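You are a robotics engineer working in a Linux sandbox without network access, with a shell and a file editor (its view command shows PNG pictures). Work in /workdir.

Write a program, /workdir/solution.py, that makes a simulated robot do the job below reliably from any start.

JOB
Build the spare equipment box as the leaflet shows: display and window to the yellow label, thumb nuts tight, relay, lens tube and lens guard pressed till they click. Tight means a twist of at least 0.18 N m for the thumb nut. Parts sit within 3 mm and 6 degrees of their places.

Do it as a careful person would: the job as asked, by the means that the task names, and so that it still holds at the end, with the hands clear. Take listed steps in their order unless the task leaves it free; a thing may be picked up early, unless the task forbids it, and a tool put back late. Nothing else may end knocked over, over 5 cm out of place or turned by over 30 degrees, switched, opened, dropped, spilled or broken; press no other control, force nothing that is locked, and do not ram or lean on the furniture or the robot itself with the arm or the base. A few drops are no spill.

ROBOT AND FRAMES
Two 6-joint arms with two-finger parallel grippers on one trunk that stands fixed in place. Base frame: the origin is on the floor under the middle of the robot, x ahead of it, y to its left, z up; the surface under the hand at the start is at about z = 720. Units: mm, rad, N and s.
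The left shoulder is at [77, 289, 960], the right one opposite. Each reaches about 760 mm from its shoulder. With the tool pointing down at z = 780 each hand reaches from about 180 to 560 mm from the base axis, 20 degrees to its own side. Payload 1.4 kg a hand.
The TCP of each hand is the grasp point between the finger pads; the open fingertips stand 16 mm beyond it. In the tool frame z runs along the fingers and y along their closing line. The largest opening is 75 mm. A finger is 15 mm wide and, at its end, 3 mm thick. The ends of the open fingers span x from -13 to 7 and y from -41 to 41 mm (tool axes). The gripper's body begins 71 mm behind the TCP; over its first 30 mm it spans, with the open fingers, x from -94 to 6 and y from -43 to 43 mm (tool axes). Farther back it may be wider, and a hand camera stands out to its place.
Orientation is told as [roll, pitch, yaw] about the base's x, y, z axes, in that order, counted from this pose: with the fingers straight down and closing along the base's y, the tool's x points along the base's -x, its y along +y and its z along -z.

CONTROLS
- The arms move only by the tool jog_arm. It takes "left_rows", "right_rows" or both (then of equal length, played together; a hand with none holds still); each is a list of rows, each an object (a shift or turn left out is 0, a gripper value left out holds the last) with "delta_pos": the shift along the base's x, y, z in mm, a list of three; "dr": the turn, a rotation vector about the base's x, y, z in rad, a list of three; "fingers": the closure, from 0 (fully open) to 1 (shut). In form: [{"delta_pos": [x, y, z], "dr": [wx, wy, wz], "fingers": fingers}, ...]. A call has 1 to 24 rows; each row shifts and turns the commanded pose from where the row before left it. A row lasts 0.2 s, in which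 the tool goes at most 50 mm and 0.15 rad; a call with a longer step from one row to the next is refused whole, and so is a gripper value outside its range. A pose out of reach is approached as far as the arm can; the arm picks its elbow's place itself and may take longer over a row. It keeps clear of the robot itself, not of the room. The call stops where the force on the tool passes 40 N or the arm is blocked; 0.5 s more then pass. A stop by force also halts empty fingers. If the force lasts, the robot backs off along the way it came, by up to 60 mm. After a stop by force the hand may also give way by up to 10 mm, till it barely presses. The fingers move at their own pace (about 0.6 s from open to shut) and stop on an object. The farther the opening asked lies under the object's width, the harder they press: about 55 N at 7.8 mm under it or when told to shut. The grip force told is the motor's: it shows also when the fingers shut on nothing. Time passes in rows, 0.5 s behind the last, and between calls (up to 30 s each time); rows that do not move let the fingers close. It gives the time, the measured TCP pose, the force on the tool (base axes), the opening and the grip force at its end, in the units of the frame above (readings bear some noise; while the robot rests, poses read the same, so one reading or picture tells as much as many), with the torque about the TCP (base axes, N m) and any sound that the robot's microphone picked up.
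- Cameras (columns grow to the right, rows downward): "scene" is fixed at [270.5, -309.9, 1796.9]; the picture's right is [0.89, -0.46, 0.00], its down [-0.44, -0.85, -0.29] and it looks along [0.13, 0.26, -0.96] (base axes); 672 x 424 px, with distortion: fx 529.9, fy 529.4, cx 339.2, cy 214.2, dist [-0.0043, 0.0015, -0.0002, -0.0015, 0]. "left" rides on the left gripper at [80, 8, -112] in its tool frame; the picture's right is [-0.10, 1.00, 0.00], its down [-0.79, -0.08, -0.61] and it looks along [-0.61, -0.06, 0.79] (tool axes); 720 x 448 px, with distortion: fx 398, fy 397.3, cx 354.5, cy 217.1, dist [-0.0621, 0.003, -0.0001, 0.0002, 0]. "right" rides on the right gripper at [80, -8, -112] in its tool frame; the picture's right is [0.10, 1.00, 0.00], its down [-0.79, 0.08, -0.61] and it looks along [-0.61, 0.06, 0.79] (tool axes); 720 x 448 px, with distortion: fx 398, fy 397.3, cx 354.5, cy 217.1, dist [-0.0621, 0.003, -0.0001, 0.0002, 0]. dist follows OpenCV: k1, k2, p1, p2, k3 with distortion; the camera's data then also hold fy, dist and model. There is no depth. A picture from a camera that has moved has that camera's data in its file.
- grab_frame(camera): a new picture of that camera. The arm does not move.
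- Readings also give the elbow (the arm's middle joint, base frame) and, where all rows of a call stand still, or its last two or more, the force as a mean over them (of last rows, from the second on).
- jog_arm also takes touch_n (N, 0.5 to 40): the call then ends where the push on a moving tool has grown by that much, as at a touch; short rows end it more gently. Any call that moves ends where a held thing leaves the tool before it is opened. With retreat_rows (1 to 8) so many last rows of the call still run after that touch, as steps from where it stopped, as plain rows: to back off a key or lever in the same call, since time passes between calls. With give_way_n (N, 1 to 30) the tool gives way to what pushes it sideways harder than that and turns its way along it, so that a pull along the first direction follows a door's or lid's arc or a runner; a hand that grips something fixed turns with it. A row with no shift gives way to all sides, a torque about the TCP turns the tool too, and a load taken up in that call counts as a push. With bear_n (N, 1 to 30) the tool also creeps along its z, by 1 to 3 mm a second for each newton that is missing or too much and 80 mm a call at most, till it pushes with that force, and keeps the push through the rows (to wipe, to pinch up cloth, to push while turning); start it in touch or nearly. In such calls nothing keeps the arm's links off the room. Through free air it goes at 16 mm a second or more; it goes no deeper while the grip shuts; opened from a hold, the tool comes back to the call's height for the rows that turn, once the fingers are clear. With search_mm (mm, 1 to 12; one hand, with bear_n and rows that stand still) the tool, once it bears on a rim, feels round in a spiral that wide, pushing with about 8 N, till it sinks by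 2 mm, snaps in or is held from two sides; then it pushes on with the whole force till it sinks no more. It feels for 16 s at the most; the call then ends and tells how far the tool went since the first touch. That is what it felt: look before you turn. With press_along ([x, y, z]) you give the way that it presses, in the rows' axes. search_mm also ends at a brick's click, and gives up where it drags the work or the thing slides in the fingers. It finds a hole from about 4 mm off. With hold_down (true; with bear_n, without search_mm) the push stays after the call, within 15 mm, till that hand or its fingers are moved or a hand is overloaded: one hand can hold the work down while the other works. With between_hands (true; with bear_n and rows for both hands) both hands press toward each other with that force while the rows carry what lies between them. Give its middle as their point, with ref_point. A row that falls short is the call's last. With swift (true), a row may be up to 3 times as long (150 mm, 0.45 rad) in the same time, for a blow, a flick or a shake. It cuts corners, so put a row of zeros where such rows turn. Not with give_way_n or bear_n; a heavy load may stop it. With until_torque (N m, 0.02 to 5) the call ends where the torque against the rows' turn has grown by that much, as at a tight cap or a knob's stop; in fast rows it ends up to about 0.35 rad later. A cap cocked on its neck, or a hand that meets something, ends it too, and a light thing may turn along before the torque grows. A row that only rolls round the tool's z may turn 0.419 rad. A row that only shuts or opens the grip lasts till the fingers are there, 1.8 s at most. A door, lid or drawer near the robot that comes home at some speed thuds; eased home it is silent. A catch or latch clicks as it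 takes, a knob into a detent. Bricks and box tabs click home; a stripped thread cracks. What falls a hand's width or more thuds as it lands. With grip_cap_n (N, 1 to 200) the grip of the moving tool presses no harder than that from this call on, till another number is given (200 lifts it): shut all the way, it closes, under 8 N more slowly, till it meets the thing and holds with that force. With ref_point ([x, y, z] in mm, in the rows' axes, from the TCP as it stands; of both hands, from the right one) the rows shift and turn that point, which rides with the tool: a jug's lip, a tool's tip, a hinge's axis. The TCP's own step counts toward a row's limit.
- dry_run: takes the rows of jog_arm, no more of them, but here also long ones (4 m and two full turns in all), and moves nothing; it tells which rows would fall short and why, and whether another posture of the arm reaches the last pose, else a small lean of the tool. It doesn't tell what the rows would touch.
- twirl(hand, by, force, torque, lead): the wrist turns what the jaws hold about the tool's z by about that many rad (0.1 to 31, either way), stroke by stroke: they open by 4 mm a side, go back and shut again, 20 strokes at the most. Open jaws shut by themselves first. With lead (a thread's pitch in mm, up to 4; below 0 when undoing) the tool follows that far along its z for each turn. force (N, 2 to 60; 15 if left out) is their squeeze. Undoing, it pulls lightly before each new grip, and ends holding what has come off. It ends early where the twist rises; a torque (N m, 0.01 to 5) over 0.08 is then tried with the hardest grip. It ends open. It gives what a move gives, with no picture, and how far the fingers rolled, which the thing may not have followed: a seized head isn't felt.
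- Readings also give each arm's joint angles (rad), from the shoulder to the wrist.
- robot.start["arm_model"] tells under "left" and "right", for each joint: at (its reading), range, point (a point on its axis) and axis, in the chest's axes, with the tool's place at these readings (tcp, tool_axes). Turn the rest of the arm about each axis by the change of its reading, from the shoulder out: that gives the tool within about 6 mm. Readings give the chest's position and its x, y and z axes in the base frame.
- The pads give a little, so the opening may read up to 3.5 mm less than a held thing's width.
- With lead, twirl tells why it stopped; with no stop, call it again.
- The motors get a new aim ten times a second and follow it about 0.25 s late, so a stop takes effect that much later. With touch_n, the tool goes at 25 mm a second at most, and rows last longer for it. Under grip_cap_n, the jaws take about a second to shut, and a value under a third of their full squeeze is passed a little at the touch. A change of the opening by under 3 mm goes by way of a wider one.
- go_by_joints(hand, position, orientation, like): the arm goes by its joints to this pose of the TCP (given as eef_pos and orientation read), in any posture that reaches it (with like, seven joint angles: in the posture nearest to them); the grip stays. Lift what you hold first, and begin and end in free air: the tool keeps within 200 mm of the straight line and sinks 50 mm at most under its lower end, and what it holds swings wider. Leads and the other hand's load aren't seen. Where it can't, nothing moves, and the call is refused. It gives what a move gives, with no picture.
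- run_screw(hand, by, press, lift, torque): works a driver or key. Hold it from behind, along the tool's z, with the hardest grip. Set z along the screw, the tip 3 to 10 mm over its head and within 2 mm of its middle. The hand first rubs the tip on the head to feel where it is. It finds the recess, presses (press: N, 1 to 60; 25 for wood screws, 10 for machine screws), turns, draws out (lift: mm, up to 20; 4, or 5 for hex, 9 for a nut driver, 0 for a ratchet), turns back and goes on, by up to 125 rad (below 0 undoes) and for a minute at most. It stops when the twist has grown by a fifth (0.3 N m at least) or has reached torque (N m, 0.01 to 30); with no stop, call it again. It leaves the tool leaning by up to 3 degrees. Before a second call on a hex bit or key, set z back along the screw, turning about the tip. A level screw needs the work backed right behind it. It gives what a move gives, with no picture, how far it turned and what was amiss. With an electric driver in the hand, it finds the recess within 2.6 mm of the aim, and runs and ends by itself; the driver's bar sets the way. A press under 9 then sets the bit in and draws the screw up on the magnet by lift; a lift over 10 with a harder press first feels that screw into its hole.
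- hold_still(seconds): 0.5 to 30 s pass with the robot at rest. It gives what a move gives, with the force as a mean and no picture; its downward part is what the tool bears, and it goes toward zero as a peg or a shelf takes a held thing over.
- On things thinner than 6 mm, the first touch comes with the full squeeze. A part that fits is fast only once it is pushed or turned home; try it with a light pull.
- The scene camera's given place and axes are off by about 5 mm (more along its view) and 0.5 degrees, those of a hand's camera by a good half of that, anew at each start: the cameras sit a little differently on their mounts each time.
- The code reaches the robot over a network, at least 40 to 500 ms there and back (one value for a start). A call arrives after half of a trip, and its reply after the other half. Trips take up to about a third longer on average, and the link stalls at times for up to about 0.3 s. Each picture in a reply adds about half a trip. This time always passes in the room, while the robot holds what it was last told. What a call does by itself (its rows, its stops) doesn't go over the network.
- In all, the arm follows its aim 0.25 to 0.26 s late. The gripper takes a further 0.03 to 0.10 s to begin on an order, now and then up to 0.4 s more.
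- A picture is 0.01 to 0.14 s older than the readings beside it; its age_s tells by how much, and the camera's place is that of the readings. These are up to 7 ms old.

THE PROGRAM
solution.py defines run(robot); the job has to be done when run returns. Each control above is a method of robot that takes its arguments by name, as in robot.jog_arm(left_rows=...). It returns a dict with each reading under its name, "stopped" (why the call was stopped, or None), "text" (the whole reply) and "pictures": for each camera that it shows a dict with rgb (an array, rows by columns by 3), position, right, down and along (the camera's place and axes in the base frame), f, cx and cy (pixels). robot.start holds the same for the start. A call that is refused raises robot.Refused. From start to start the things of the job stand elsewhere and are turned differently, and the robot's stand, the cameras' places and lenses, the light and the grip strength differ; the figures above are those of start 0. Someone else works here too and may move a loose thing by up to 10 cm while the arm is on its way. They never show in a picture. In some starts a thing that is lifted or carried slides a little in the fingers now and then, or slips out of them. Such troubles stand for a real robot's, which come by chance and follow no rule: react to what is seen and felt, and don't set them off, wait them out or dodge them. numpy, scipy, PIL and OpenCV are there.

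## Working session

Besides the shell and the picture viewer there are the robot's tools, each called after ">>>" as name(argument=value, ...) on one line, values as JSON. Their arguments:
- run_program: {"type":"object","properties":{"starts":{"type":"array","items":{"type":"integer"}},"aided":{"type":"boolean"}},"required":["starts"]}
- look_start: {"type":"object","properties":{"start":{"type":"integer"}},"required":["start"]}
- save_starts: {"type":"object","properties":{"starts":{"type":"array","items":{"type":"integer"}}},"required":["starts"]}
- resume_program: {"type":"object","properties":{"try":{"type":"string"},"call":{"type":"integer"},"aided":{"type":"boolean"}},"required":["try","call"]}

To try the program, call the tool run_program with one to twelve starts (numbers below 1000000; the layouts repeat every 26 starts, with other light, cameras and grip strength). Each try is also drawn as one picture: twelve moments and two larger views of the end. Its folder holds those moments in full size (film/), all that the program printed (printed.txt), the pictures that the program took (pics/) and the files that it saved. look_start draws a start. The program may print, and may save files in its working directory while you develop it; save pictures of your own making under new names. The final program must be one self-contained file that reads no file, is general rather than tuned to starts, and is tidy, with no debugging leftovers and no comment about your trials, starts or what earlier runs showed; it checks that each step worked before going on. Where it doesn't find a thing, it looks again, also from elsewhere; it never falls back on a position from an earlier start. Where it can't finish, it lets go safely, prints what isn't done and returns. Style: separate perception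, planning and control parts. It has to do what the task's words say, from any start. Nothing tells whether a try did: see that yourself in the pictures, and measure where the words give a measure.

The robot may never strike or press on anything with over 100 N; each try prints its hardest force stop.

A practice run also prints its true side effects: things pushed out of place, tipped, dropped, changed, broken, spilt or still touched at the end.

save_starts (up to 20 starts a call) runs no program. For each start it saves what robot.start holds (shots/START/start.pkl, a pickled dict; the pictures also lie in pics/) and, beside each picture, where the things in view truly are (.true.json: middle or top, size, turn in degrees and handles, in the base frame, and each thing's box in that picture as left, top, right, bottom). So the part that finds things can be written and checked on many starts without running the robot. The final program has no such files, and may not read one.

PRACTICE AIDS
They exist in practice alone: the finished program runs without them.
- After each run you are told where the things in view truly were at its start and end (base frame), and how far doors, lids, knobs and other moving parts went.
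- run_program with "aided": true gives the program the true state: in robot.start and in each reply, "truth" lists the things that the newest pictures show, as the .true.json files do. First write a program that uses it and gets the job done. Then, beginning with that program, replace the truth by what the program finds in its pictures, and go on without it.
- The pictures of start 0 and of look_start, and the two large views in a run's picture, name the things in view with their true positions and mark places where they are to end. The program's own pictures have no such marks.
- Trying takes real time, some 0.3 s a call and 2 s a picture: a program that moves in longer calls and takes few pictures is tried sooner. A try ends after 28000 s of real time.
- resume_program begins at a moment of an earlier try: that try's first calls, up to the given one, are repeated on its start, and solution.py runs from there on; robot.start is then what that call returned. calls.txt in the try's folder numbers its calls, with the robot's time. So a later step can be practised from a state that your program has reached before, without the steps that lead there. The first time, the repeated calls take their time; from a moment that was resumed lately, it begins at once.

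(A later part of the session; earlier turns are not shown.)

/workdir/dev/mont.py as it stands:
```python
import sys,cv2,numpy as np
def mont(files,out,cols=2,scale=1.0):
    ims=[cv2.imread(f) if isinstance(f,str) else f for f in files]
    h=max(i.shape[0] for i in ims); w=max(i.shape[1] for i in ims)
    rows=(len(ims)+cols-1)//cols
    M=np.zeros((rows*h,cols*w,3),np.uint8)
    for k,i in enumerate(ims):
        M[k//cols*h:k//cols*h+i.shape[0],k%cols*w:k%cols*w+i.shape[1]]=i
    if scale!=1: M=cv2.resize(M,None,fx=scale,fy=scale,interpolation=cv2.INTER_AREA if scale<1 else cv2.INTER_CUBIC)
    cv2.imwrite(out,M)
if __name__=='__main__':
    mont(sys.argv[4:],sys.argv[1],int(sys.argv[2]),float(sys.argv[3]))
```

```bash
cd /workdir; cat dev/harness.py; cat dev/z.py; cat dev/crops.py; cat dev/lib.py; cat dev/util.py
```

```text
# ---------------------------------------------------------------- dev harness
import pickle, io, base64, time, traceback, sys, zlib, os
np.set_printoptions(precision=1,suppress=True,linewidth=200)
NAMES={'stud bracket':'bracket','damper':'damper','spacer sleeve':'sleeve','carrier plate':'plate','spare gauge':'gauge','backup cell':'cell','drier cartridge':'drier','hood':'hood','thumb nut':'nut','relay':'relay','lens tube':'tube','lens guard':'guard'}
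class D: release=None; troubles=[]; save=True; calls=0; t=0; truth=[]; out=None; npic=0; t0=time.time(); depth=0; worker=None; last=None; pics=[]
def note(*a):
    if D.out is None: D.out=open('log.txt','w')
    print(f'[{D.calls} {D.t:.0f}s]'+' '*D.depth,*a,file=D.out,flush=True)
def short(x):
    if isinstance(x,np.floating): x=float(x)
    if isinstance(x,Pose): return f'P({x.p.round(1)} y{np.degrees(x.yaw):.0f}'+(f' LEAN{np.degrees(x.lean):.0f})' if 0.03<x.lean else ')')
    if isinstance(x,Thing): return f'{x.kind}#{x.slot.start//3-16}'
    if isinstance(x,Hand): return x.side
    if isinstance(x,Grip): return f'G({x.side} w{x.hold.width} t{np.degrees(x.tilt):.0f} h{np.degrees(x.heading):.0f} o{x.opening:.0f} c{x.cost:.1f} at{x.tool.p.round()} {[short(b) for b in x.blockers] or ""})'
    if isinstance(x,Move): return f'M({short(x.thing)} {short(x.pick)} -> {short(x.pose)} h{np.degrees(x.place.heading):.0f})'
    if isinstance(x,Drag): return f'Drag({short(x.poses[0])}->{short(x.poses[-1])} {short(x.grips[0])} {[short(b) for b in x.blockers]} c{x.cost:.1f})'
    if isinstance(x,Fit): return f'Fit({short(x.pose)} {x.score:.2f} {x.count})'
    if isinstance(x,Seat): return f'Seat({x.kind} {x.at})'
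    if isinstance(x,np.ndarray) and x.ndim==1: return str(x.round(1))
    if isinstance(x,float): return f'{x:.2f}'
    if isinstance(x,(list,tuple,set)): return '['+' '.join(short(v) for v in list(x)[:6])+']' if not (len(x) and isinstance(list(x)[0],np.ndarray) and list(x)[0].ndim>1) else '[..]'
    if isinstance(x,dict): return '{'+' '.join(f'{short(k)}:{short(v)}' for k,v in x.items())+'}' if 'text' not in x else 'reply'
    if isinstance(x,Picture): return 'pic'
    return str(x)[:90]
class Spy:
    def __init__(s,robot): s.robot=robot; s.start=robot.start; s.Refused=robot.Refused
    def __getattr__(s,name):
        def call(**k):
            cutting=name=='jog_arm' and D.release is not None
            if cutting:
                key='left_rows' if 'left_rows' in k else 'right_rows'; n,opening=D.release
                if n>len(k[key]) and len(k[key])==24: D.release=(max(n-24,3),opening); cutting=False
                else: k[key]=[dict(r) for r in k[key][:n]]; k[key][max(len(k[key])-3,0)]['fingers']=max(1-opening/75,0); D.release=None
            o=getattr(s.robot,name)(**k); D.calls+=1; D.t=o.get('t',D.t)
            if cutting: o['stopped']='the held thing left the tool (INJECTED)'
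            if o.get('truth'): D.truth=o['truth']
            if name=='grab_frame': D.npic+=1; return o
            D.last=o
            side=k.get('hand') or ('left' if 'left_rows' in k else 'right'); rows=k.get(side+'_rows',[])
            extra=[l for l in o['text'].split('\n') if not l.startswith(('left_','right_','chest','t:','truth')) and 'joints allow' not in l]
            note('  ~',name[:5],side[0],len(rows),np.sum([r['delta_pos'] for r in rows],0) if rows else '',{a:(np.round(b,2) if not isinstance(b,str) else b) for a,b in k.items() if 'rows' not in a and a!='hand'} or '',
                 'at',o[side+'_eef_pos'],'F',o[side+'_ft_force'],'M',o[side+'_moment'],'op',o[side+'_opening'],o['stopped'] or '',' | '.join(extra)[:500])
            return o
        return call
def trace(cls,*names,result=False):
    for name in names:
        def wrap_(f,name=name):
            def g(self,*a,**k):
                note(name,*[short(x) for x in a],*[f'{n}={short(x)}' for n,x in k.items()]); D.depth+=1
                try:
                    r=f(self,*a,**k)
                    if result: note('->',short(r))
                    return r
                except Exception as e:
                    if not getattr(e,'told',0): e.told=1; note('TROUBLE',e); D.troubles.append(f'{D.calls}:{e}')
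                    raise
                finally: D.depth-=1
            return g
        if hasattr(cls,name): setattr(cls,name,wrap_(getattr(cls,name)))
def overlay(P,placed,col=(0,0,255),im=None):
    if im is None:
        im=cv2.convertScaleAbs(P.rgb[...,::-1].copy(),alpha=1.3)
        im[cv2.morphologyEx(P.free,cv2.MORPH_GRADIENT,np.ones((2,2),np.uint8))>0]=(255,128,0)
    if placed:
        for u in expected_edges(P,placed,spacing=5).pixels: cv2.circle(im,(int(u[0]*16),int(u[1]*16)),9,col,-1,cv2.LINE_AA,4)
    return im
def true_of(thing,B):
    p=B.pose(thing).p; c=[t for t in D.truth if NAMES.get(t['name'])==thing.kind]
    return min(c,key=lambda t:norm(np.array(t['centre'][:2])-p[:2])) if c else None
def patch_look(W):
    f=W.look
    def look(self,hand,*a,**k):
        P,sc=r=f(self,hand,*a,**k); B=self.belief
        placed=B.placed([t for t in B.standing() if in_view(P,t.shape,B.pose(t))])
        if hand.thing: placed.append((hand.thing.shape,P.pose@hand.seen_load))
        if D.save: os.makedirs('ov',exist_ok=True); cv2.imwrite(f'ov/{D.calls:04d}.jpg',overlay(P,placed),[1,85])
        if D.save:
          with open('looks.pkl','ab') as o: o.write(dumps(dict(call=D.calls,side=hand.side,rgb=cv2.imencode('.png',P.rgb)[1],lens=(P.focal,P.centre,P.dist),read=P.read,pose=P.pose,tool=P.tool,joints=P.joints,opening=P.opening,mean=B.mean.copy(),mount=B.mount(hand.side),
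              things=[(t.kind,t.where,B.pose(t)) for t in B.things],held=hand.thing and (hand.thing.kind,hand.seen_load),truth=D.truth,table=P.table)))
        near=sorted(sc,key=lambda t:norm(B.pose(t).p-hand.tool.p))[:4]
        def err(t):
            tr=true_of(t,B); return '' if tr is None else str((B.pose(t).p[:2]-tr['centre'][:2]).round(1))
        note('  look',' '.join(f'{short(t)}:{sc[t][0]:.2f}/{sc[t][1]}{err(t)}' for t in near),'| low:',' '.join(f'{short(t)}:{v[0]:.2f}/{v[1]}' for t,v in sc.items() if v[0]<0.35 and v[1]>15 and t not in near),'tool',hand.tool.p)
        if hand.thing:
            hp=hand.tool@hand.load; c=[t for t in D.truth if NAMES.get(t['name'])==hand.thing.kind]; tr=min(c,key=lambda t:norm(np.array(t['centre'][:2])-hp.p[:2])) if c else None
            if tr: note('  held',short(hp),'true',tr['centre'][:2],tr['foot_top_z'],'yaw',tr['yaw'],'tilt',tr['tilt'],[(t['centre'][:2],t['yaw']) for t in D.truth if t['name']=='stud bracket'])
        return r
    W.look=look
class Pk(pickle.Pickler):
    def persistent_id(s,o):
        if isinstance(o,Spy): return 'robot'
        if isinstance(o,type) and globals().get(o.__name__) is o and o.__module__==Pose.__module__: return o.__name__
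        if isinstance(o,Shape): return 'shape:'+[k for k,v in SHAPES.items() if v is o][0]
def dumps(x):
    b=io.BytesIO(); Pk(b).dump(x); return b.getvalue()
def load_from(f,robot=None):
    u=pickle.Unpickler(f); u.persistent_load=lambda n: robot if n=='robot' else SHAPES[n[6:]] if n.startswith('shape:') else globals()[n]; return u.load()
def checkpoint(W,tag):
    os.makedirs('ck',exist_ok=True); open(f'ck/{D.calls:04d}_{tag}.z','wb').write(zlib.compress(dumps((W,D.calls)))); note('CHECKPOINT',tag,f'real {time.time()-D.t0:.0f}s cpu {time.process_time():.0f}s pics {D.npic}')
def restore(robot):
    W,D.calls=load_from(io.BytesIO(zlib.decompress(base64.b64decode(RESUME))),robot); return W
# z.py run x0 y0 w h zoom call...
exec(open('/workdir/dev/lib.py').read())
run=sys.argv[1]; x0,y0,w,h,z=map(int,sys.argv[2:7]); calls=list(map(int,sys.argv[7:])); ims=[]
for l in load_looks(run):
    if l['call'] in calls:
        P=look_pic(l); placed=[(SHAPES[k],p) for k,wh,p in l['things'] if wh in('table','built') and in_view(P,SHAPES[k],p)]
        if l['held']: placed.append((SHAPES[l['held'][0]],P.pose@l['held'][1]))
        im=draw(P,placed,z)[y0*z:(y0+h)*z,x0*z:(x0+w)*z].copy(); cv2.putText(im,str(l['call']),(4,16),0,0.6,(255,0,255),2); ims.append(im)
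mont(ims,'/tmp/a.png',max(1,min(len(ims),1500//(w*z))))
# crops.py run kind call... : crops round the believed pose of a kind (nearest to the picture's middle), with the model's top marked
exec(open('/workdir/dev/lib.py').read())
def crops(run,kind,lo,hi,out=150,r=None):
    ims=[]; L=load_looks(run)
    for n,l in enumerate(L):
        if lo<=l['call']<=hi:
            P=look_pic(l); later=next((m for m in L[n:] if any(k==kind and w in('table','built') for k,w,p in m['things'])),l)
            for k,w,p in later['things']:
                if k==kind and in_view(P,SHAPES[k],p):
                    X=p(SHAPES[k].middle); u=P.project(X)
                    if 20<u[0]<700 and 20<u[1]<430 and P.free[int(u[1]),int(u[0])]:
                        im=cv2.convertScaleAbs(crop(P,X,r or SHAPES[k].reach*1.5,out),alpha=1.2); h=(r or SHAPES[k].reach*1.5)*P.focal[0]/P.pose.inv()(X)[2]
                        v=(P.project(p(SHAPES[k].height*1.25*UP))-u)/h*out/2+out/2; cv2.circle(im,tuple(int(a) for a in v),3,(255,0,255),-1)
                        cv2.putText(im,f"{l['call']} L{np.degrees(p.lean):.0f}",(2,12),0,0.4,(255,0,255),1); ims.append(im)
    return ims
if __name__=='__main__':
    ims=[]
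    for a in sys.argv[1:]:
        run,kind,lo,hi=a.split(':'); ims+=crops(run,kind,int(lo),int(hi))
    mont(ims[:60],'/tmp/a.png',10)
import glob,pickle,sys,os
os.environ['OPENBLAS_NUM_THREADS']='1'
sys.path.insert(0,'/workdir/dev')
for _f in sorted(glob.glob('/workdir/src/*.py')): exec(compile(open(_f).read(),_f,'exec'))
from mont import mont
np.set_printoptions(precision=2,suppress=True,linewidth=170)
exec(open('/workdir/dev/util.py').read())
NAMES={'stud bracket':'bracket','damper':'damper','spacer sleeve':'sleeve','carrier plate':'plate','spare gauge':'gauge','backup cell':'cell','drier cartridge':'drier','hood':'hood','thumb nut':'nut','relay':'relay','lens tube':'tube','lens guard':'guard'}
def nominal_mount(side):
    s=1 if side=='left' else -1
    right=np.array([-0.10*s,1,0]); along=np.array([-0.61,-0.06*s,0.79]); down=np.array([-0.79,-0.08*s,-0.61])
    return Pose(MOUNTS[side].p,Rotation.from_matrix(np.array([right,down,along]).T).as_matrix())
def truth_of(L):
    T={}
    for l in L:
        for t in l['truth'] or []: T[(t['name'],tuple(t['centre']))]=t
    return [(NAMES[t['name']],upright(t['centre'][0],t['centre'][1],t['foot_top_z'][0],np.radians(t['yaw']))) for t in T.values()]
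def pic_of(l):
    P=Picture(l['pic'],l['cam'],l['opening'])
    if l['cam']!='scene': mask_gripper(P,nominal_mount(l['cam']))
    return P
def draw(P,placed,z=1,blockers=(),gain=1.3,col=(0,0,255),im=None):
    if im is None:
        im=cv2.resize(cv2.convertScaleAbs(P.rgb[...,::-1].copy(),alpha=gain),None,fx=z,fy=z,interpolation=cv2.INTER_CUBIC)
    if placed:
      e=expected_edges(P,placed,blockers,spacing=3 if z>1 else 4)
      for u in e.pixels: cv2.circle(im,(int(((u[0]+.5)*z-.5)*16),int(((u[1]+.5)*z-.5)*16)),10 if z<3 else 16,col,-1,cv2.LINE_AA,4)
    return im
def true_pose(P,truth,verbose=False):
    placed=[(SHAPES[n],p) for n,p in truth if n in SHAPES]
    f=fit_edges(P,placed,P.pose.p,freedom_of(8,3.0))
    P.pose=f.move.inv()@P.pose
    f=fit_edges(P,placed,P.on_level(P.centre-[0,100],720),freedom_of(5,1.5))
    P.pose=f.move.inv()@P.pose
    return f
def plane(P,T,o,a,b,ra,rb,s=4,gain=1.5,grid=10):
    A,B=np.meshgrid(np.arange(*ra,1/s),np.arange(*rb,1/s))
    X=T(np.array(o)+A[...,None]*np.array(a)+B[...,None]*np.array(b))
    im=cv2.convertScaleAbs(P.colours(P.project(X))[...,::-1].copy(),alpha=gain); ov=im.copy()
    for x in range(ra[0],ra[1],grid): cv2.line(ov,(int((x-ra[0])*s),0),(int((x-ra[0])*s),2000),(0,0,255) if x%50==0 else (0,255,255),1)
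    for x in range(rb[0],rb[1],grid): cv2.line(ov,(0,int((x-rb[0])*s)),(2000,int((x-rb[0])*s)),(0,0,255) if x%50==0 else (0,255,255),1)
    im=cv2.addWeighted(im,0.6,ov,0.4,0)
    for x in range(ra[0],ra[1],2*grid): cv2.putText(im,str(x),(int((x-ra[0])*s),12),0,0.4,(255,0,255),1)
    for x in range(rb[0],rb[1],grid): cv2.putText(im,str(x),(0,int((x-rb[0])*s)),0,0.4,(255,0,255),1)
    return im
ex,ey,ez=np.eye(3)
def survey_log(s):
    f=sorted(glob.glob(f'/workdir/runs/01[012]_start{s}/log.pkl'))[-1]; st,L=pickle.load(open(f,'rb')); T=[]
    for l in L:
        for t in l['truth']:
            if t['name'] in NAMES and not any(k[0]==NAMES[t['name']] and norm(k[1].p[:2]-t['centre'][:2])<3 for k in T):
                T.append((NAMES[t['name']],upright(t['centre'][0],t['centre'][1],t['foot_top_z'][0],np.radians(t['yaw']))))
    return st,L,T
def survey_pics(s):
    st,L,T=survey_log(s); Ps=[]; tw={}
    for side in SIDES:
        pairs=[(told_camera(l['pic']),tool_of(side,l['o'])@MOUNTS[side]) for l in L[1:] if l['cam']==side]
        tw[side]=np.median([[*(c.p-t.p),*vector_of(c.R@t.R.T)] for t,c in pairs],0)
    for l in L[1:]:
        side=l['cam']; t=told_camera(l['pic'])
        P=Picture(side,l['pic'],t.moved(tw[side],t.p)@MOUNTS[side].inv(),joints_of(side,l['o']),l['opening']); P.camera=side; mask_gripper(P,MOUNTS[side]); Ps.append(P)
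    return st,MOUNTS,Ps,T,L[0]['pic']
def true_pics(s):
    st,told,Ps,T,S=survey_pics(s); poses,mean=pickle.load(open(f'/workdir/dev/cache/true{s}.pkl','rb'))
    for P,(p,R) in zip(Ps,poses): P.pose=Pose(p,R)
    return st,told,Ps,T,S
def crop(P,X,r,out=64):
    u=P.project(X); h=r*P.focal[0]/P.pose.inv()(X)[2]
    g=np.stack(np.meshgrid(np.linspace(-h,h,out),np.linspace(-h,h,out)),-1)+u
    return P.colours(g).astype(np.uint8)[...,::-1].copy()
def set_tables(Ps):
    for side in SIDES:
        c=table_colour([P for P in Ps if P.camera==side])
        for P in Ps:
            if P.camera==side: P.table=c
def load_looks(run):
    out=[]; f=open(f'/workdir/runs/{run}/looks.pkl','rb')
    while True:
        u=pickle.Unpickler(f); u.persistent_load=lambda n: None if n=='robot' else SHAPES[n[6:]] if n.startswith('shape:') else globals()[n]
        try: out.append(u.load())
        except EOFError: return out
def look_pic(l):
    P=Picture.__new__(Picture); P.side,P.opening,P.joints=l['side'],l['opening'],l['joints']; P.rgb=cv2.imdecode(l['rgb'],1)
    P.focal,P.centre,P.dist=l['lens']; P.read,P.pose,P.tool,P.table=l['read'],l['pose'],l['tool'],l['table']
    P.free=np.ones(P.rgb.shape[:2],np.uint8); mask_gripper(P,l['mount']); return P
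def load_ck(path):
    import zlib,io
    u=pickle.Unpickler(io.BytesIO(zlib.decompress(open(path,'rb').read()))); u.persistent_load=lambda n: None if n=='robot' else SHAPES[n[6:]] if n.startswith('shape:') else globals()[n]
    return u.load()[0]
def mapped(s):
    st,_,Ps,T,S=survey_pics(s); B=Belief(); poses,B.mean,th=pickle.load(open(f'/workdir/dev/cache/map{s}.pkl','rb'))
    for P in Ps: B.aim(P)
    set_tables(Ps)
    for P,(p,R) in zip(Ps,poses): P.pose=Pose(p,R)
    for t,(k,w,z) in zip(B.things,th): t.where,t.z=w,z
    return B,Ps,T
def plan_picture(W,mark=None,z=0.6):
    H=W.clutter.plain.astype(np.float32); B=W.belief
    im=cv2.applyColorMap(np.sqrt(H*230).clip(0,255).astype(np.uint8),cv2.COLORMAP_JET); im[H==0]=(90,90,90); im[W.clutter.bare>0]=(40,40,40); im=cv2.resize(im,None,fx=z,fy=z,interpolation=0)
    for t in B.standing():
        for h in t.shape.hulls: cv2.polylines(im,[cv2.convexHull(np.round(FLOOR.cells(B.pose(t)(h))*z).astype(np.int32))],True,(0,0,255) if t.kind==mark and t.where=='table' else (255,255,255),1)
    for s in SIDES:
        for r in (480,700): cv2.circle(im,tuple((FLOOR.cells(ARM_BASE[s])*z).astype(int)),int(r*z),(0,120,0),1)
    return cv2.rotate(im,cv2.ROTATE_90_COUNTERCLOCKWISE)[:,::-1].copy()
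def real_survey(run,first=0,n=30):
    "pictures of a scan as the program had them, and the truth"
    L=load_looks(run)[first:first+n]; Ps=[look_pic(l) for l in L]; T=[]; B=Belief()
    for l in L:
        for t in l['truth']:
            if t['name'] in NAMES and not any(k[0]==NAMES[t['name']] and norm(k[1].p[:2]-t['centre'][:2])<3 for k in T):
                T.append((NAMES[t['name']],upright(t['centre'][0],t['centre'][1],t['foot_top_z'][0],np.radians(t['yaw']))))
    for P in Ps: B.aim(P)
    tc={side:table_colour([p for p in Ps if p.side==side]) for side in SIDES}
    for P in Ps: P.table=tc[P.side]
    return B,Ps,T
```

```bash
cd /workdir; cat dev/slides.py; cat src/e_fit.py; python dev/z.py 033_start111 260 150 240 200 3 462 465 467 469 471 473
```

```text
exec(open('/workdir/dev/lib.py').read())
import re
for run in sys.argv[1:]:
    L=load_looks(run); out=[]; prev=None; n=0
    for a,b in zip(L,L[1:]):
        if b['held']:
            kind=b['held'][0]
            if a['held']: before=a['mount']@a['held'][1]
            else:
                n+=1; before=a['tool'].inv()@min([p for k,w,p in a['things'] if k==kind],key=lambda p:norm(p.p-a['tool'].p))
            after=b['mount']@b['held'][1]; d=after(SHAPES[kind].middle)-before(SHAPES[kind].middle); ang=np.degrees(norm(vector_of(after.R@before.R.T)))
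            if norm(d)>1.5 or ang>3: out.append(f"{b['call']}:{kind}{d.round(1)}/{ang:.0f}")
    print(run,n,'picks',' '.join(out))
# ======================================================================================
# Perception: fitting shapes to edges
# ======================================================================================

DIRECTIONS = 8
EDGE_STAGES = {"rough": (5, (2.5, 2, 1.5, 1.2, 1, 0.8)), "fine": (2.5, (1, 0.8, 0.7, 0.7))}


def mask_gripper(picture, mount, margin=3):
    """Marks what the hand's own fingers and body cover. mount: the camera in the tool's frame."""
    free = np.ones_like(picture.free)
    body = np.array([(x, y, z) for x in (8, -94) for y in (-45, 45) for z in (-74, -85)], float)
    rack = np.array([(x, y, z) for x in (8, -94) for y in (-38, 38) for z in (-64, -75)], float)
    for piece in [*finger_pieces(picture.opening), body, rack]:
        corners = picture.pixels(mount.inv()(piece))
        cv2.fillConvexPoly(free, cv2.convexHull(np.round(corners).astype(np.int32)), 0)
    free[[0, -1]] = free[:, [0, -1]] = 0
    picture.free = cv2.erode(free, np.ones((2 * margin + 1,) * 2, np.uint8))


def edge_layers(rgb, free):
    """For each of some directions, how clearly an edge with that normal shows at each pixel (0 to 255)."""
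    image = cv2.GaussianBlur(rgb.astype(np.float32), (0, 0), 0.8)
    gx, gy = cv2.Sobel(image, -1, 1, 0, scale=1 / 8), cv2.Sobel(image, -1, 0, 1, scale=1 / 8)
    third = np.full((1, 3), 1 / 3)
    xx, xy, yy = (cv2.transform(a * b, third) for a, b in ((gx, gx), (gx, gy), (gy, gy)))
    floor = (1.0 + 0.012 * cv2.transform(image, third) + 0.5 * cv2.blur(np.sqrt(xx + yy), (15, 15))) ** 2
    for a in np.arange(DIRECTIONS, dtype=np.float32) * np.float32(np.pi / DIRECTIONS):
        across = xx * np.cos(a) ** 2 + xy * np.sin(2 * a) + yy * np.sin(a) ** 2
        clear = np.maximum(5 * across - 4 * (xx + yy), 0)
        yield (255 * clear / (clear + floor)).astype(np.uint8) * free


def layer_of(normals):
    return np.round(np.arctan2(normals[..., 1], normals[..., 0]) / np.pi * DIRECTIONS).astype(int) % DIRECTIONS


@functools.lru_cache(5)
def edge_maps(picture):
    """The picture's edge layers, once nearly sharp and once spread by some pixels."""
    layers = list(edge_layers(picture.rgb, picture.free))
    return [np.array([cv2.blur(cv2.dilate(m, np.ones((n, n), np.uint8)), (wide, wide)) for m in layers])
            for n, wide in ((1, 3), (5, 5))]


@dataclass
class Edges:
    """Edge points of placed shapes as one picture should show them."""
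    points: np.ndarray
    pixels: np.ndarray
    normals: np.ndarray
    group: np.ndarray

    def __len__(self):
        return len(self.points)


def visible(picture, points, blockers):
    """Which points the picture shows, given the shapes that stand in the way."""
    eye, local = picture.pose.p, picture.pose.inv()(points)
    keep, rays = picture.shows(picture.pixels(local)) & (local[:, 2] > 30), unit(points - eye)
    for shape, pose in blockers:
        middle = pose(shape.middle) - eye
        near = keep & (middle @ middle - (rays @ middle) ** 2 < shape.reach ** 2)
        if near.any():
            back = pose.inv()
            keep[near] = ~shape.hides(back(eye), back(points[near]))
    return keep


def expected_edges(picture, placed, blockers=(), spacing=4.0):
    """placed and blockers are lists of (shape, pose); both hide edges, only the first gives some."""
    eye, points, ways, groups = picture.pose.p, [], [], []
    for number, (shape, pose) in enumerate(placed):
        local_eye = pose.inv()(eye)
        p, way, group = shape.edges(local_eye, spacing * norm(local_eye - shape.middle) / picture.focal[0])
        points.append(pose(p))
        ways.append(way @ pose.R.T)
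        groups.append(group + 1000 * number)
    points, ways, groups = np.vstack(points), np.vstack(ways), np.concatenate(groups)
    keep = visible(picture, points, [*placed, *blockers])
    points, pixels = points[keep], picture.project(points[keep])
    along = unit(picture.project(points + 0.3 * ways[keep]) - pixels)
    return Edges(points, pixels, along[:, ::-1] * (1, -1), groups[keep])


def pixel_rates(picture, points, centre):
    """How the pixels of points move with a twist of them about centre: an array n x 2 x 6."""
    base = picture.project(points)
    shift = np.stack([(picture.project(points + 0.05 * e) - base) / 0.05 for e in np.eye(3)], -1)
    return np.concatenate([shift, np.cross((points - centre)[:, None], shift)], -1)


def edge_support(picture, pixels, normals, slack):
    """The clearness (0 to 1) of edges at pixels (... x n x 2); with slack, within some pixels of them."""
    maps = edge_maps(picture)[int(slack)]
    u = np.clip(pixels[..., 0] + 0.5, 0, maps.shape[2] - 1).astype(np.int32)
    v = np.clip(pixels[..., 1] + 0.5, 0, maps.shape[1] - 1).astype(np.int32)
    return maps.ravel()[(layer_of(normals) * maps.shape[1] + v) * maps.shape[2] + u] / np.float32(255)


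def edge_candidates(picture, edges, reach, most=4):
    """Looks along each normal. Gives the offsets of the clearest steps in colour and their weights."""
    offsets = np.arange(-reach - 1.5, reach + 1.6, 0.5)
    normal = edges.normals[:, None, None]
    grid = (edges.pixels[:, None, None] + offsets[:, None, None] * normal
            + np.array([-1.2, 0, 1.2])[:, None] * normal[..., ::-1] * (1, -1))
    profile = picture.colours(grid).mean(2)
    step = np.sqrt(((profile[:, 3:] - profile[:, :-3]) ** 2).mean(2))
    step = (step[:, 1:] + step[:, :-1]) / 2
    floor = 2.5 + 0.03 * profile[:, 2:-2].mean(2)
    a, b, c = step[:, :-2], step[:, 1:-1], step[:, 2:]
    strongest = cv2.dilate(step, np.ones((1, 11), np.uint8))[:, 1:-1]
    weight = (b >= a) * (b > c) * b ** 2 / (b ** 2 + floor[:, 1:-1] ** 2) * np.minimum(1.6 * b / (strongest + 1e-6), 1) ** 2
    weight = weight * picture.shows(grid[:, 3:-3, 1])
    place = offsets[3:-3] + 0.25 * (a - c) / np.minimum(a - 2 * b + c, -1e-6)
    best = np.argsort(-weight, 1)[:, :most]
    weight = np.take_along_axis(weight, best, 1)
    return np.take_along_axis(place, best, 1) * (weight > 0), weight


def settle(rates, offsets, weights, start, widths, pull):
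    """Robust least squares for rates @ x = one of each row's offsets, with a unit prior about -pull."""
    x = start
    for width in widths:
        miss = offsets - (rates @ x)[:, None]
        share = weights * np.exp(-0.5 * (miss / width) ** 2)
        pick = share.argmax(1)[:, None]
        w = np.take_along_axis(share, pick, 1)[:, 0]
        target = np.take_along_axis(offsets, pick, 1)[:, 0]
        information = (rates.T * w) @ rates / max(width, 1.0) ** 2 + np.eye(len(x))
        x = np.linalg.solve(information, (rates.T * w) @ target / max(width, 1.0) ** 2 - pull)
    return x, agreement(rates @ x, offsets, weights, widths[-1]), information


def agreement(moved, offsets, weights, width):
    return (weights * np.exp(-0.5 * ((offsets - moved[:, None]) / width) ** 2)).max(1)


@dataclass
class Fit:
    """A shape's pose as seen, the share of its edges that show there, and their number."""
    pose: Pose
    score: float = 0.0
    count: int = 0

    @property
    def weight(self):
        return self.score * self.count / (self.count + 25)


def fit_shape(pictures, shape, pose, freedom, blockers=(), centre=None, search=1):
    """Moves a shape onto its edges in pictures whose cameras are known.

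    freedom (6 x k) holds the twists about centre that are one standard deviation each.
    It is first sought in as many pictures as `search` says."""
    centre = pose(shape.middle) if centre is None else centre
    total, fit = np.zeros(freedom.shape[1]), Fit(pose)
    for stage in ("search", "rough", "fine", "fine")[0 if search else 1:]:
        views = [(p, expected_edges(p, [(shape, fit.pose)], blockers)) for p in pictures]
        views = [(p, e, pixel_rates(p, e.points, centre + freedom[:3] @ total) @ freedom) for p, e in views if len(e) > 5]
        if not views:
            return Fit(pose)
        if stage == "search":
            total = search_edges(sorted(views, key=lambda view: -len(view[1]))[:search])
        else:
            reach, widths = EDGE_STAGES[stage]
            across = np.vstack([(e.normals[:, :, None] * rates).sum(1) for _, e, rates in views])
            offsets, weights = map(np.vstack, zip(*[edge_candidates(p, e, reach) for p, e, _ in views]))
            step, share, _ = settle(across, offsets, weights, 0 * total, widths, total)
            total, fit.score, fit.count = total + step, float(share.mean()), len(share)
        fit.pose = pose.moved(freedom @ total, centre)
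    return fit


def search_edges(views):
    """The best of many trial moves, drawn ever closer round the best ones so far.

    views holds pictures, each with its expected edges and the rates at which their pixels move."""
    draw = np.random.default_rng(0)
    picks = [draw.permutation(len(edges))[:max(160 // len(views), 70)] for _, edges, _ in views]
    rates = np.vstack([view[2][some] for view, some in zip(views, picks)])
    _, wide, ways = np.linalg.svd(rates.reshape(2 * len(rates), -1) / np.sqrt(len(rates)), full_matrices=False)
    k = int(min((wide > 0.8).sum(), 6))
    if norm(wide[:k]) < 1.5:
        return np.zeros(rates.shape[2])
    views = [(picture, edges.pixels[some].astype(np.float32), edges.normals[some], (own[some] @ ways[:k].T).reshape(-1, k).T.astype(np.float32))
             for (picture, edges, own), some in zip(views, picks)]
    trials = np.vstack([np.zeros(k), 1.3 * draw.normal(size=(int(np.clip(25 * norm(wide[:k]) ** 1.5, 150, 4000)), k))])
    for slack, radius in [(True, 3.0)] * (1 + 3 * (wide[k - 1] > 2 and k > 4)) + [(True, 1.5), (False, 0.8), (False, 0)]:
        support = sum(edge_support(picture, pixels + (trials.astype(np.float32) @ own).reshape(len(trials), -1, 2), normals, slack).sum(1)
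                      for picture, pixels, normals, own in views)
        best = trials[np.argsort(0.004 * (trials ** 2).sum(1) - support / len(rates))[:8]]
        trials = np.vstack([best, best.repeat(30, 0) + draw.normal(size=(240, k)) * np.minimum(radius / wide[:k], 0.6)])
    return best[0] @ ways[:k]


def freedom_of(shift, turn):
    """Independent shifts (mm) and turns (degrees) about the base's axes, as standard deviations."""
    sizes = np.concatenate([np.broadcast_to(shift, 3), np.radians(np.broadcast_to(turn, 3))])
    return np.diag(sizes)[:, sizes > 0]
```

View /tmp/a.png

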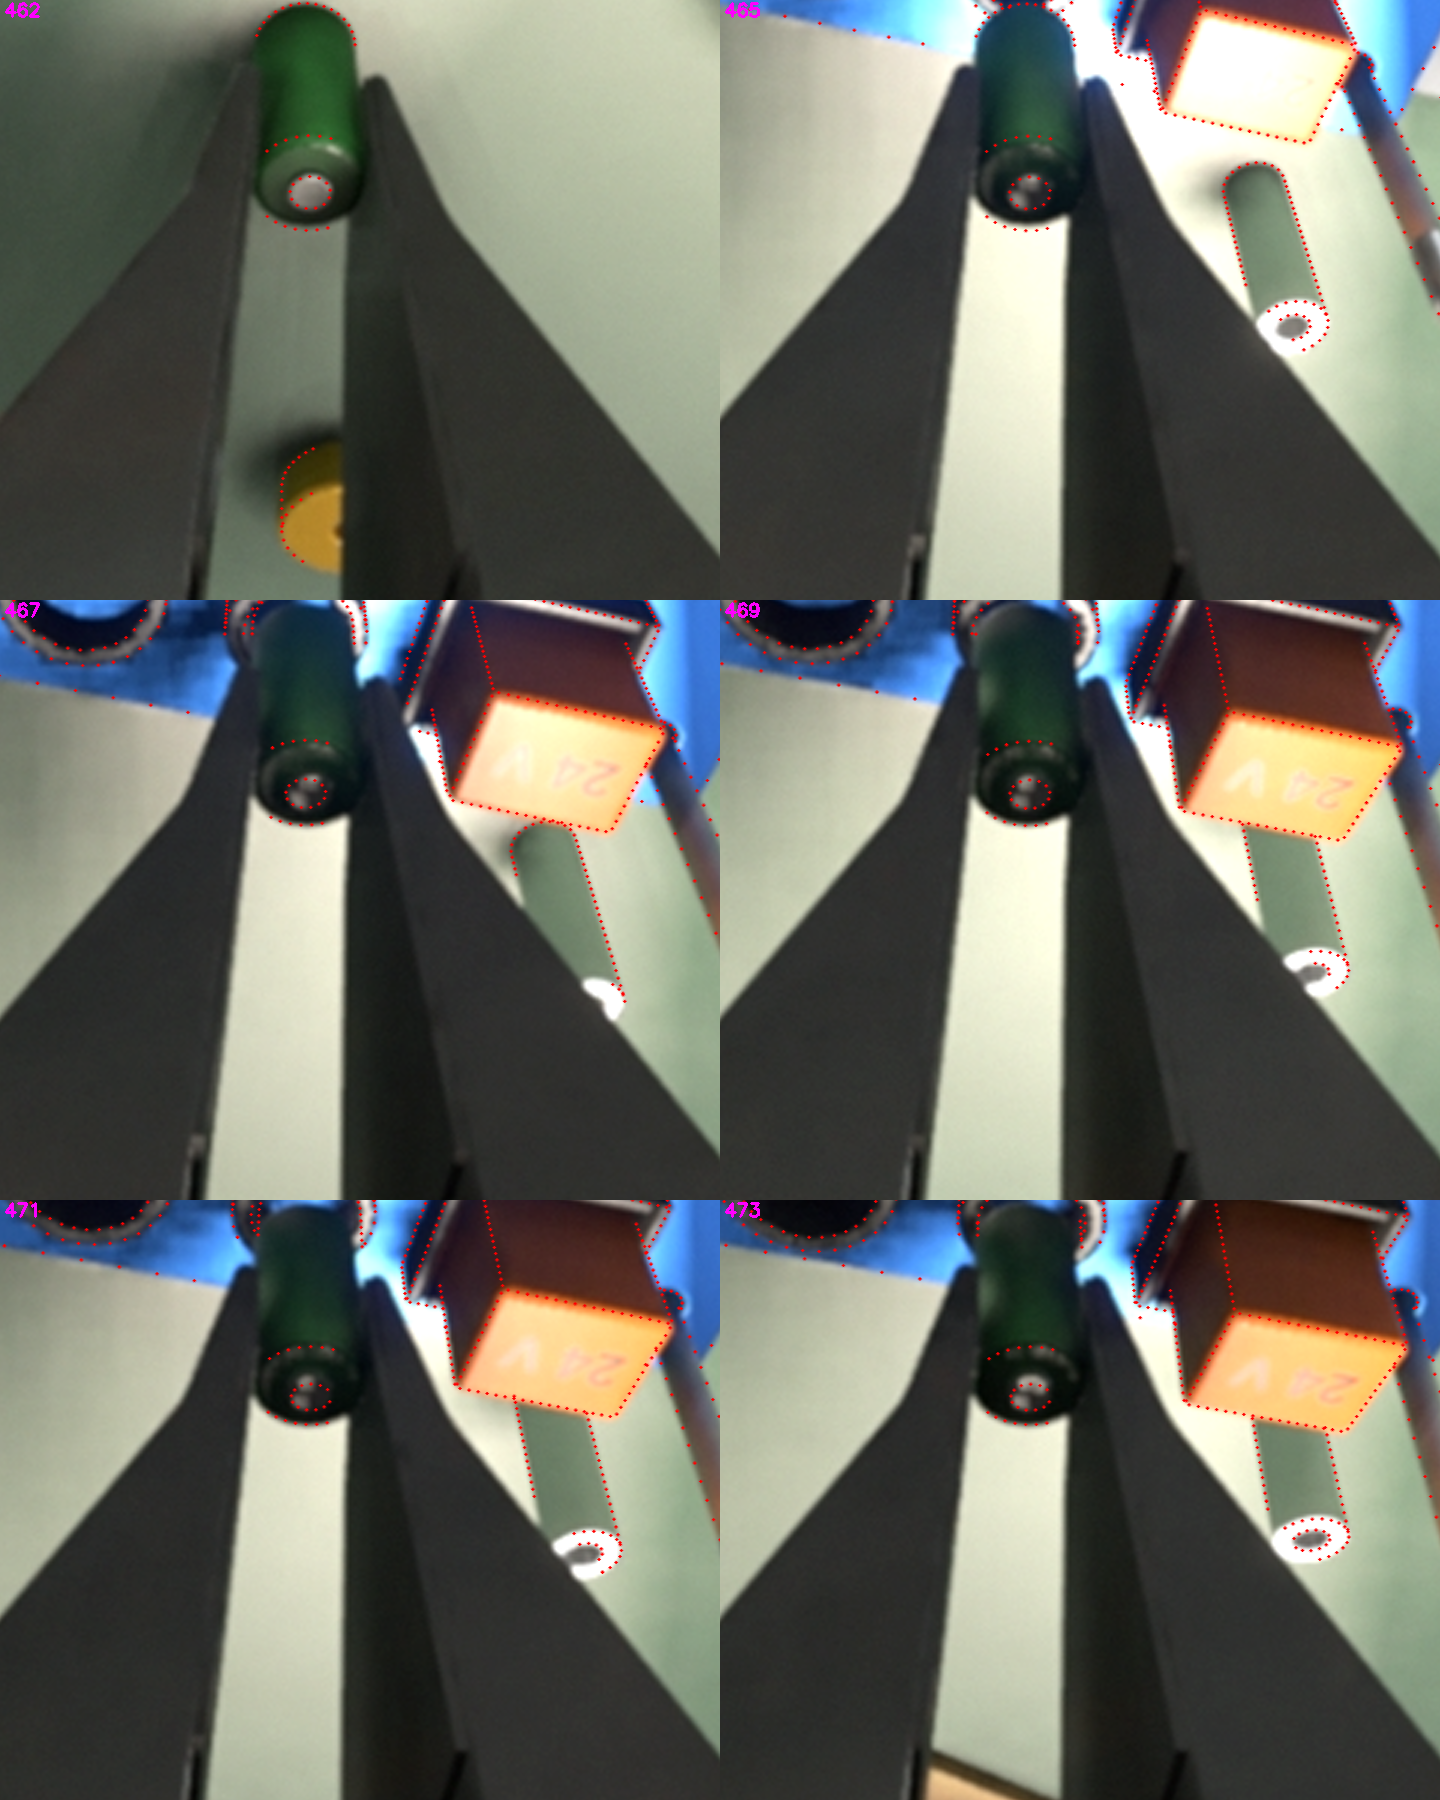

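```bash
cd /workdir; ls runs | tr '\n' ' '; echo; python dev/slides.py $(ls runs | grep -E '^03[0-3]_' | while read r; do [ -f runs/$r/looks.pkl ] && echo $r; done); cat src/c_parts.py
```

```text
002_start1 004_start0 005_start0 006_start0 007_start0 007_start13 007_start19 007_start7 008_start13 009_start13 009_start39 010_start26 010_start27 010_start28 010_start29 010_start30 010_start31 010_start32 010_start33 010_start34 010_start35 010_start36 010_start37 011_start38 011_start40 011_start41 011_start42 011_start43 011_start44 011_start45 011_start46 011_start47 011_start48 011_start49 011_start50 012_start39 012_start51 013_start28 013_start34 014_start28 015_start28 015_start34 015_start51 016_start34 017_start34 018_start28 018_start34 018_start51 019_start28 019_start34 020_start28 021_start28 022_start28 023_start28 024_start28 025_start28 026_start28 027_start28 028_start28 029_start28 030_start52 030_start53 030_start54 030_start55 030_start56 030_start57 030_start58 030_start60 030_start62 030_start63 032_start65 032_start66 032_start67 032_start68 032_start69 032_start70 032_start71 032_start77 032_start81 032_start85 032_start87 033_start103 033_start107 033_start111 033_start79 033_start80 033_start89 033_start90 033_start91 033_start92 033_start93 033_start97 
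030_start52 29 picks 284:plate[3.4 1.4 7.3]/8
030_start53 1 picks 
030_start54 0 picks 
030_start56 14 picks 313:plate[-0.2 -0.   3.3]/1
030_start57 12 picks 
030_start58 30 picks 410:cell[ 1.1 -0.1  0.9]/8
030_start60 12 picks 
030_start62 1 picks 
032_start65 12 picks 76:sleeve[-1.6 -0.1 -0.6]/4
032_start66 11 picks 
032_start67 10 picks 91:damper[ 0.9 -0.3 -2.8]/0
032_start68 12 picks 
032_start69 9 picks 265:relay[ 0.6 -0.5 -2.2]/0
032_start70 7 picks 167:nut[-0.3  0.3  2.4]/2
032_start71 1 picks 
032_start77 12 picks 
032_start81 7 picks 92:plate[ 1.5 -0.4  8.9]/2 264:cell[-2.9  0.6  4. ]/4
032_start85 5 picks 
032_start87 10 picks 683:cell[-2.5  0.2  5. ]/4 855:cell[-2.6 -0.   1.8]/13 860:cell[0.1 0.1 5.7]/0
033_start103 37 picks 284:plate[1.7 0.6 2.5]/4 363:relay[ 0.7 -0.3 -2.1]/1 369:relay[-0.4 -0.  -2.3]/2 379:relay[0.1 0.1 4.5]/2 579:sleeve[0.  0.1 2.5]/1 726:hood[-1.4  0.2  9.7]/3
033_start107 36 picks 352:plate[ 1.2 -0.2  7.9]/2 501:cell[ 1.2 -0.1  0.1]/6 522:drier[-0.7  0.2 -1.2]/4 621:sleeve[0.2 0.  1.5]/0
033_start111 16 picks 467:cell[ 0.6 -0.4  1.5]/7 471:cell[ 0.9  0.2 -0.2]/5 495:cell[1.1 0.1 2.4]/6 499:cell[ 0.3 -0.  -2.9]/1 504:cell[ 0.1 -0.   2.9]/1 509:cell[1.1 0.  0.8]/6
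033_start79 28 picks 321:cell[ 0.5 -0.   0.9]/3 327:cell[0.7 0.  0. ]/6
033_start80 27 picks 295:plate[2.7 1.7 5.9]/8
033_start89 32 picks 445:drier[1.4 0.2 0.1]/7
033_start90 30 picks 107:sleeve[ 0.7 -0.3  8.8]/0 296:plate[-0.3 -0.4  4.3]/2
033_start91 32 picks 233:damper[-0.5  0.1 -4.3]/2 276:plate[ 1.5 -0.6  4.2]/4 384:cell[-0.2 -0.  -0.8]/3 404:drier[-0.1  0.  -1.9]/4 505:sleeve[-0.7  0.1 -3.1]/0
033_start92 34 picks 317:plate[2.3 0.1 4.6]/7 447:cell[ 1.  -0.2  0.6]/6
033_start93 35 picks 455:cell[-0.5 -0.1 -0.9]/3
033_start97 31 picks 73:gauge[ 0.1 -0.   2. ]/2 386:relay[ 1.2 -0.  -0.6]/5 388:relay[ 0.   0.1 -2.8]/6 433:drier[ 0.  -0.1 -2.6]/0 435:drier[ 0.1  0.1 -1.9]/2 438:drier[ 0.3 -0.4 15.7]/2
# ======================================================================================
# Geometry: the gripper and the parts
# ======================================================================================

MOUNTS = {side: Pose((80, -8 * SIGN[side], -112), rot_z(-0.1 * SIGN[side]) @ rot_y(-0.658) @ rot_z(np.pi / 2)) for side in SIDES}
FULL_OPENING = 75.0
FINGER_TIP = 16.0
# Sections of a finger along the tool's z: z, its far side in x, its thickness.
FINGER = np.array([[16, -6, 2.2], [8, -13, 3.2], [0, -20, 4.3], [-12, -32, 6.7], [-30, -50, 14.7],
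                   [-50, -85, 24], [-66, -94, 24]], float)
FINGER_FRONT = 7.0
PINCH = np.array([0.5, 0.0, 9.0])


def finger_pieces(opening):
    """The corners of the convex pieces that make up both fingers, in the tool's frame."""
    for side, (a, b) in itertools.product((-1, 1), zip(FINGER, FINGER[1:])):
        yield np.array([(x, side * (opening / 2 + y), z) for z, far, thick in (a, b)
                        for x in (FINGER_FRONT, far) for y in (0, thick)])


STUDS = [(58.0 * i, 40.0 * j) for j in (1, -1) for i in (-1, 1)]
GAUGE_SEAT, RELAY_SEAT, CELL_SEAT, DRIER_SEAT = (0.0, -26.0), (-31.0, 29.3), (3.0, 29.3), (33.0, 29.3)
HOOD_HANDLE_Y, HOOD_SEAT_Z = 21.4, 38.9

SHAPES = {
    "damper": Shape([Cylinder(9.9, 0, 14.7)], [Ring(3.4, 14.7), Ring(3.4, 0)]),
    "sleeve": Shape([Cylinder(6.9, 0, 45.6)], [Ring(3.4, 45.6), Ring(3.4, 0)]),
    "nut": Shape([Cylinder(12.4, 4.5, 13.9), Cylinder(6, 0, 4.5, rims="")], [Ring(3.2, 13.9), Ring(6, 0), Ring(3.2, 0)]),
    "cell": Shape([Cylinder(6.8, 0, 31.1), Cylinder(2.3, 31.1, 32.7, rims="top")]),
    "drier": Shape([Cylinder(8.8, 0, 32.8)]),
    "relay": Shape([centred_box(23.1, 17.3, 0, 30.1)]),
    "tube": Shape([Cylinder(7.8, 0, 23.8)], [Ring(5.0, 23.8), Ring(5.0, 0)]),
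    "guard": Shape([Cylinder(12.9, 0, 13.2)], [Ring(4.8, 13.2), Ring(8.3, 0)]),
    "gauge": Shape([centred_box(69.3, 38.7, 0, 35.4), Cylinder(4.7, 35.4, 41.5)]),
    "plate": Shape([centred_box(139.8, 103.8, 0, 4.4, rims="top bottom"),
                    centred_box(77, 46.7, 4.4, 13.4, *GAUGE_SEAT), centred_box(30.7, 24.6, 4.4, 13.1, *RELAY_SEAT),
                    Cylinder(9.8, 4.4, 14.6, *CELL_SEAT), Cylinder(11.7, 4.4, 14.6, *DRIER_SEAT)],
                   [Ring(3.5, 4.4, x, y) for x, y in STUDS]
                   + [Ring(7.2, 14.6, *CELL_SEAT), Ring(9.2, 14.6, *DRIER_SEAT)],
                   [centred_box(70.4, 40, 4.4, 30, *GAUGE_SEAT)]),
    "bracket": Shape([centred_box(199.6, 104.7, 1.5, 19.3, rims="top")]
                     + [Cylinder(2.6, 19.3, 101.6, x, y) for x, y in STUDS]),
    "hood": Shape([centred_box(147.2, 112.3, 0, 49.6, rims="top"), centred_box(43.6, 14.6, 49.6, 66.9, 0, HOOD_HANDLE_Y)],
                  [Ring(3.9, 49.6, x, y) for x, y in STUDS] + [Ring(9.2, 49.6, *GAUGE_SEAT)]),
}


# The ways in which a part can lie when it is not upright: its top towards x or y, or downwards.
TOP_X, TOP_Y, TOP_DOWN = rot_y(np.pi / 2), rot_x(-np.pi / 2), rot_x(np.pi)
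LIES = {"damper": [TOP_X], "sleeve": [TOP_X], "cell": [TOP_X], "drier": [TOP_X], "tube": [TOP_X],
        "nut": [TOP_X, TOP_DOWN], "guard": [TOP_X, TOP_DOWN], "relay": [TOP_X, TOP_Y],
        "gauge": [TOP_X, TOP_Y, TOP_Y.T, TOP_DOWN], "plate": [], "hood": [], "bracket": []}
# Parts whose ends are alike, and parts whose ends differ only by a mark on the top.
LIKE_ENDS, MARKED_TOPS = ("damper", "sleeve", "drier", "tube"), ("relay", "cell")


def toppled(pose):
    return pose.lean > np.pi / 4


def is_large(kind):
    return SHAPES[kind].radius > 60


def resting_up(kind, pose):
    """The direction in a part's frame that points up once it has sunk onto its nearest face or side."""
    up = pose.R[2]
    if isinstance(SHAPES[kind].solids[0], Cylinder) and abs(up[2]) < np.sqrt(0.5):
        return unit(up * (1, 1, 0))
    return np.sign(up) * (np.arange(3) == np.abs(up).argmax())


def levelled(kind, pose):
    """The pose turned about the part's middle till it no longer leans."""
    turn = tipping(pose.R @ resting_up(kind, pose), UP)
    return pose.moved((0, 0, 0, *vector_of(turn)), pose(SHAPES[kind].middle))


def resting(kind, turn, place):
    """The pose of a part that is turned so and rests with its middle over this place."""
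    shape = SHAPES[kind]
    return Pose(place - np.array([*(turn @ shape.middle)[:2], (shape.corners @ turn[2]).min()]), turn)


def footing(kind, pose):
    """The place under a part's middle, at the height of its lowest point."""
    return np.array([*pose(SHAPES[kind].middle)[:2], pose(SHAPES[kind].corners)[:, 2].min()])


def end_for_end(kind, pose):
    return pose @ Pose(SHAPES[kind].height * UP, TOP_DOWN)


def head_up(kind, pose):
    """A part with two like ends that stands on its head counts as upright."""
    return end_for_end(kind, pose) if kind in LIKE_ENDS and pose.lean > 0.75 * np.pi else pose
```

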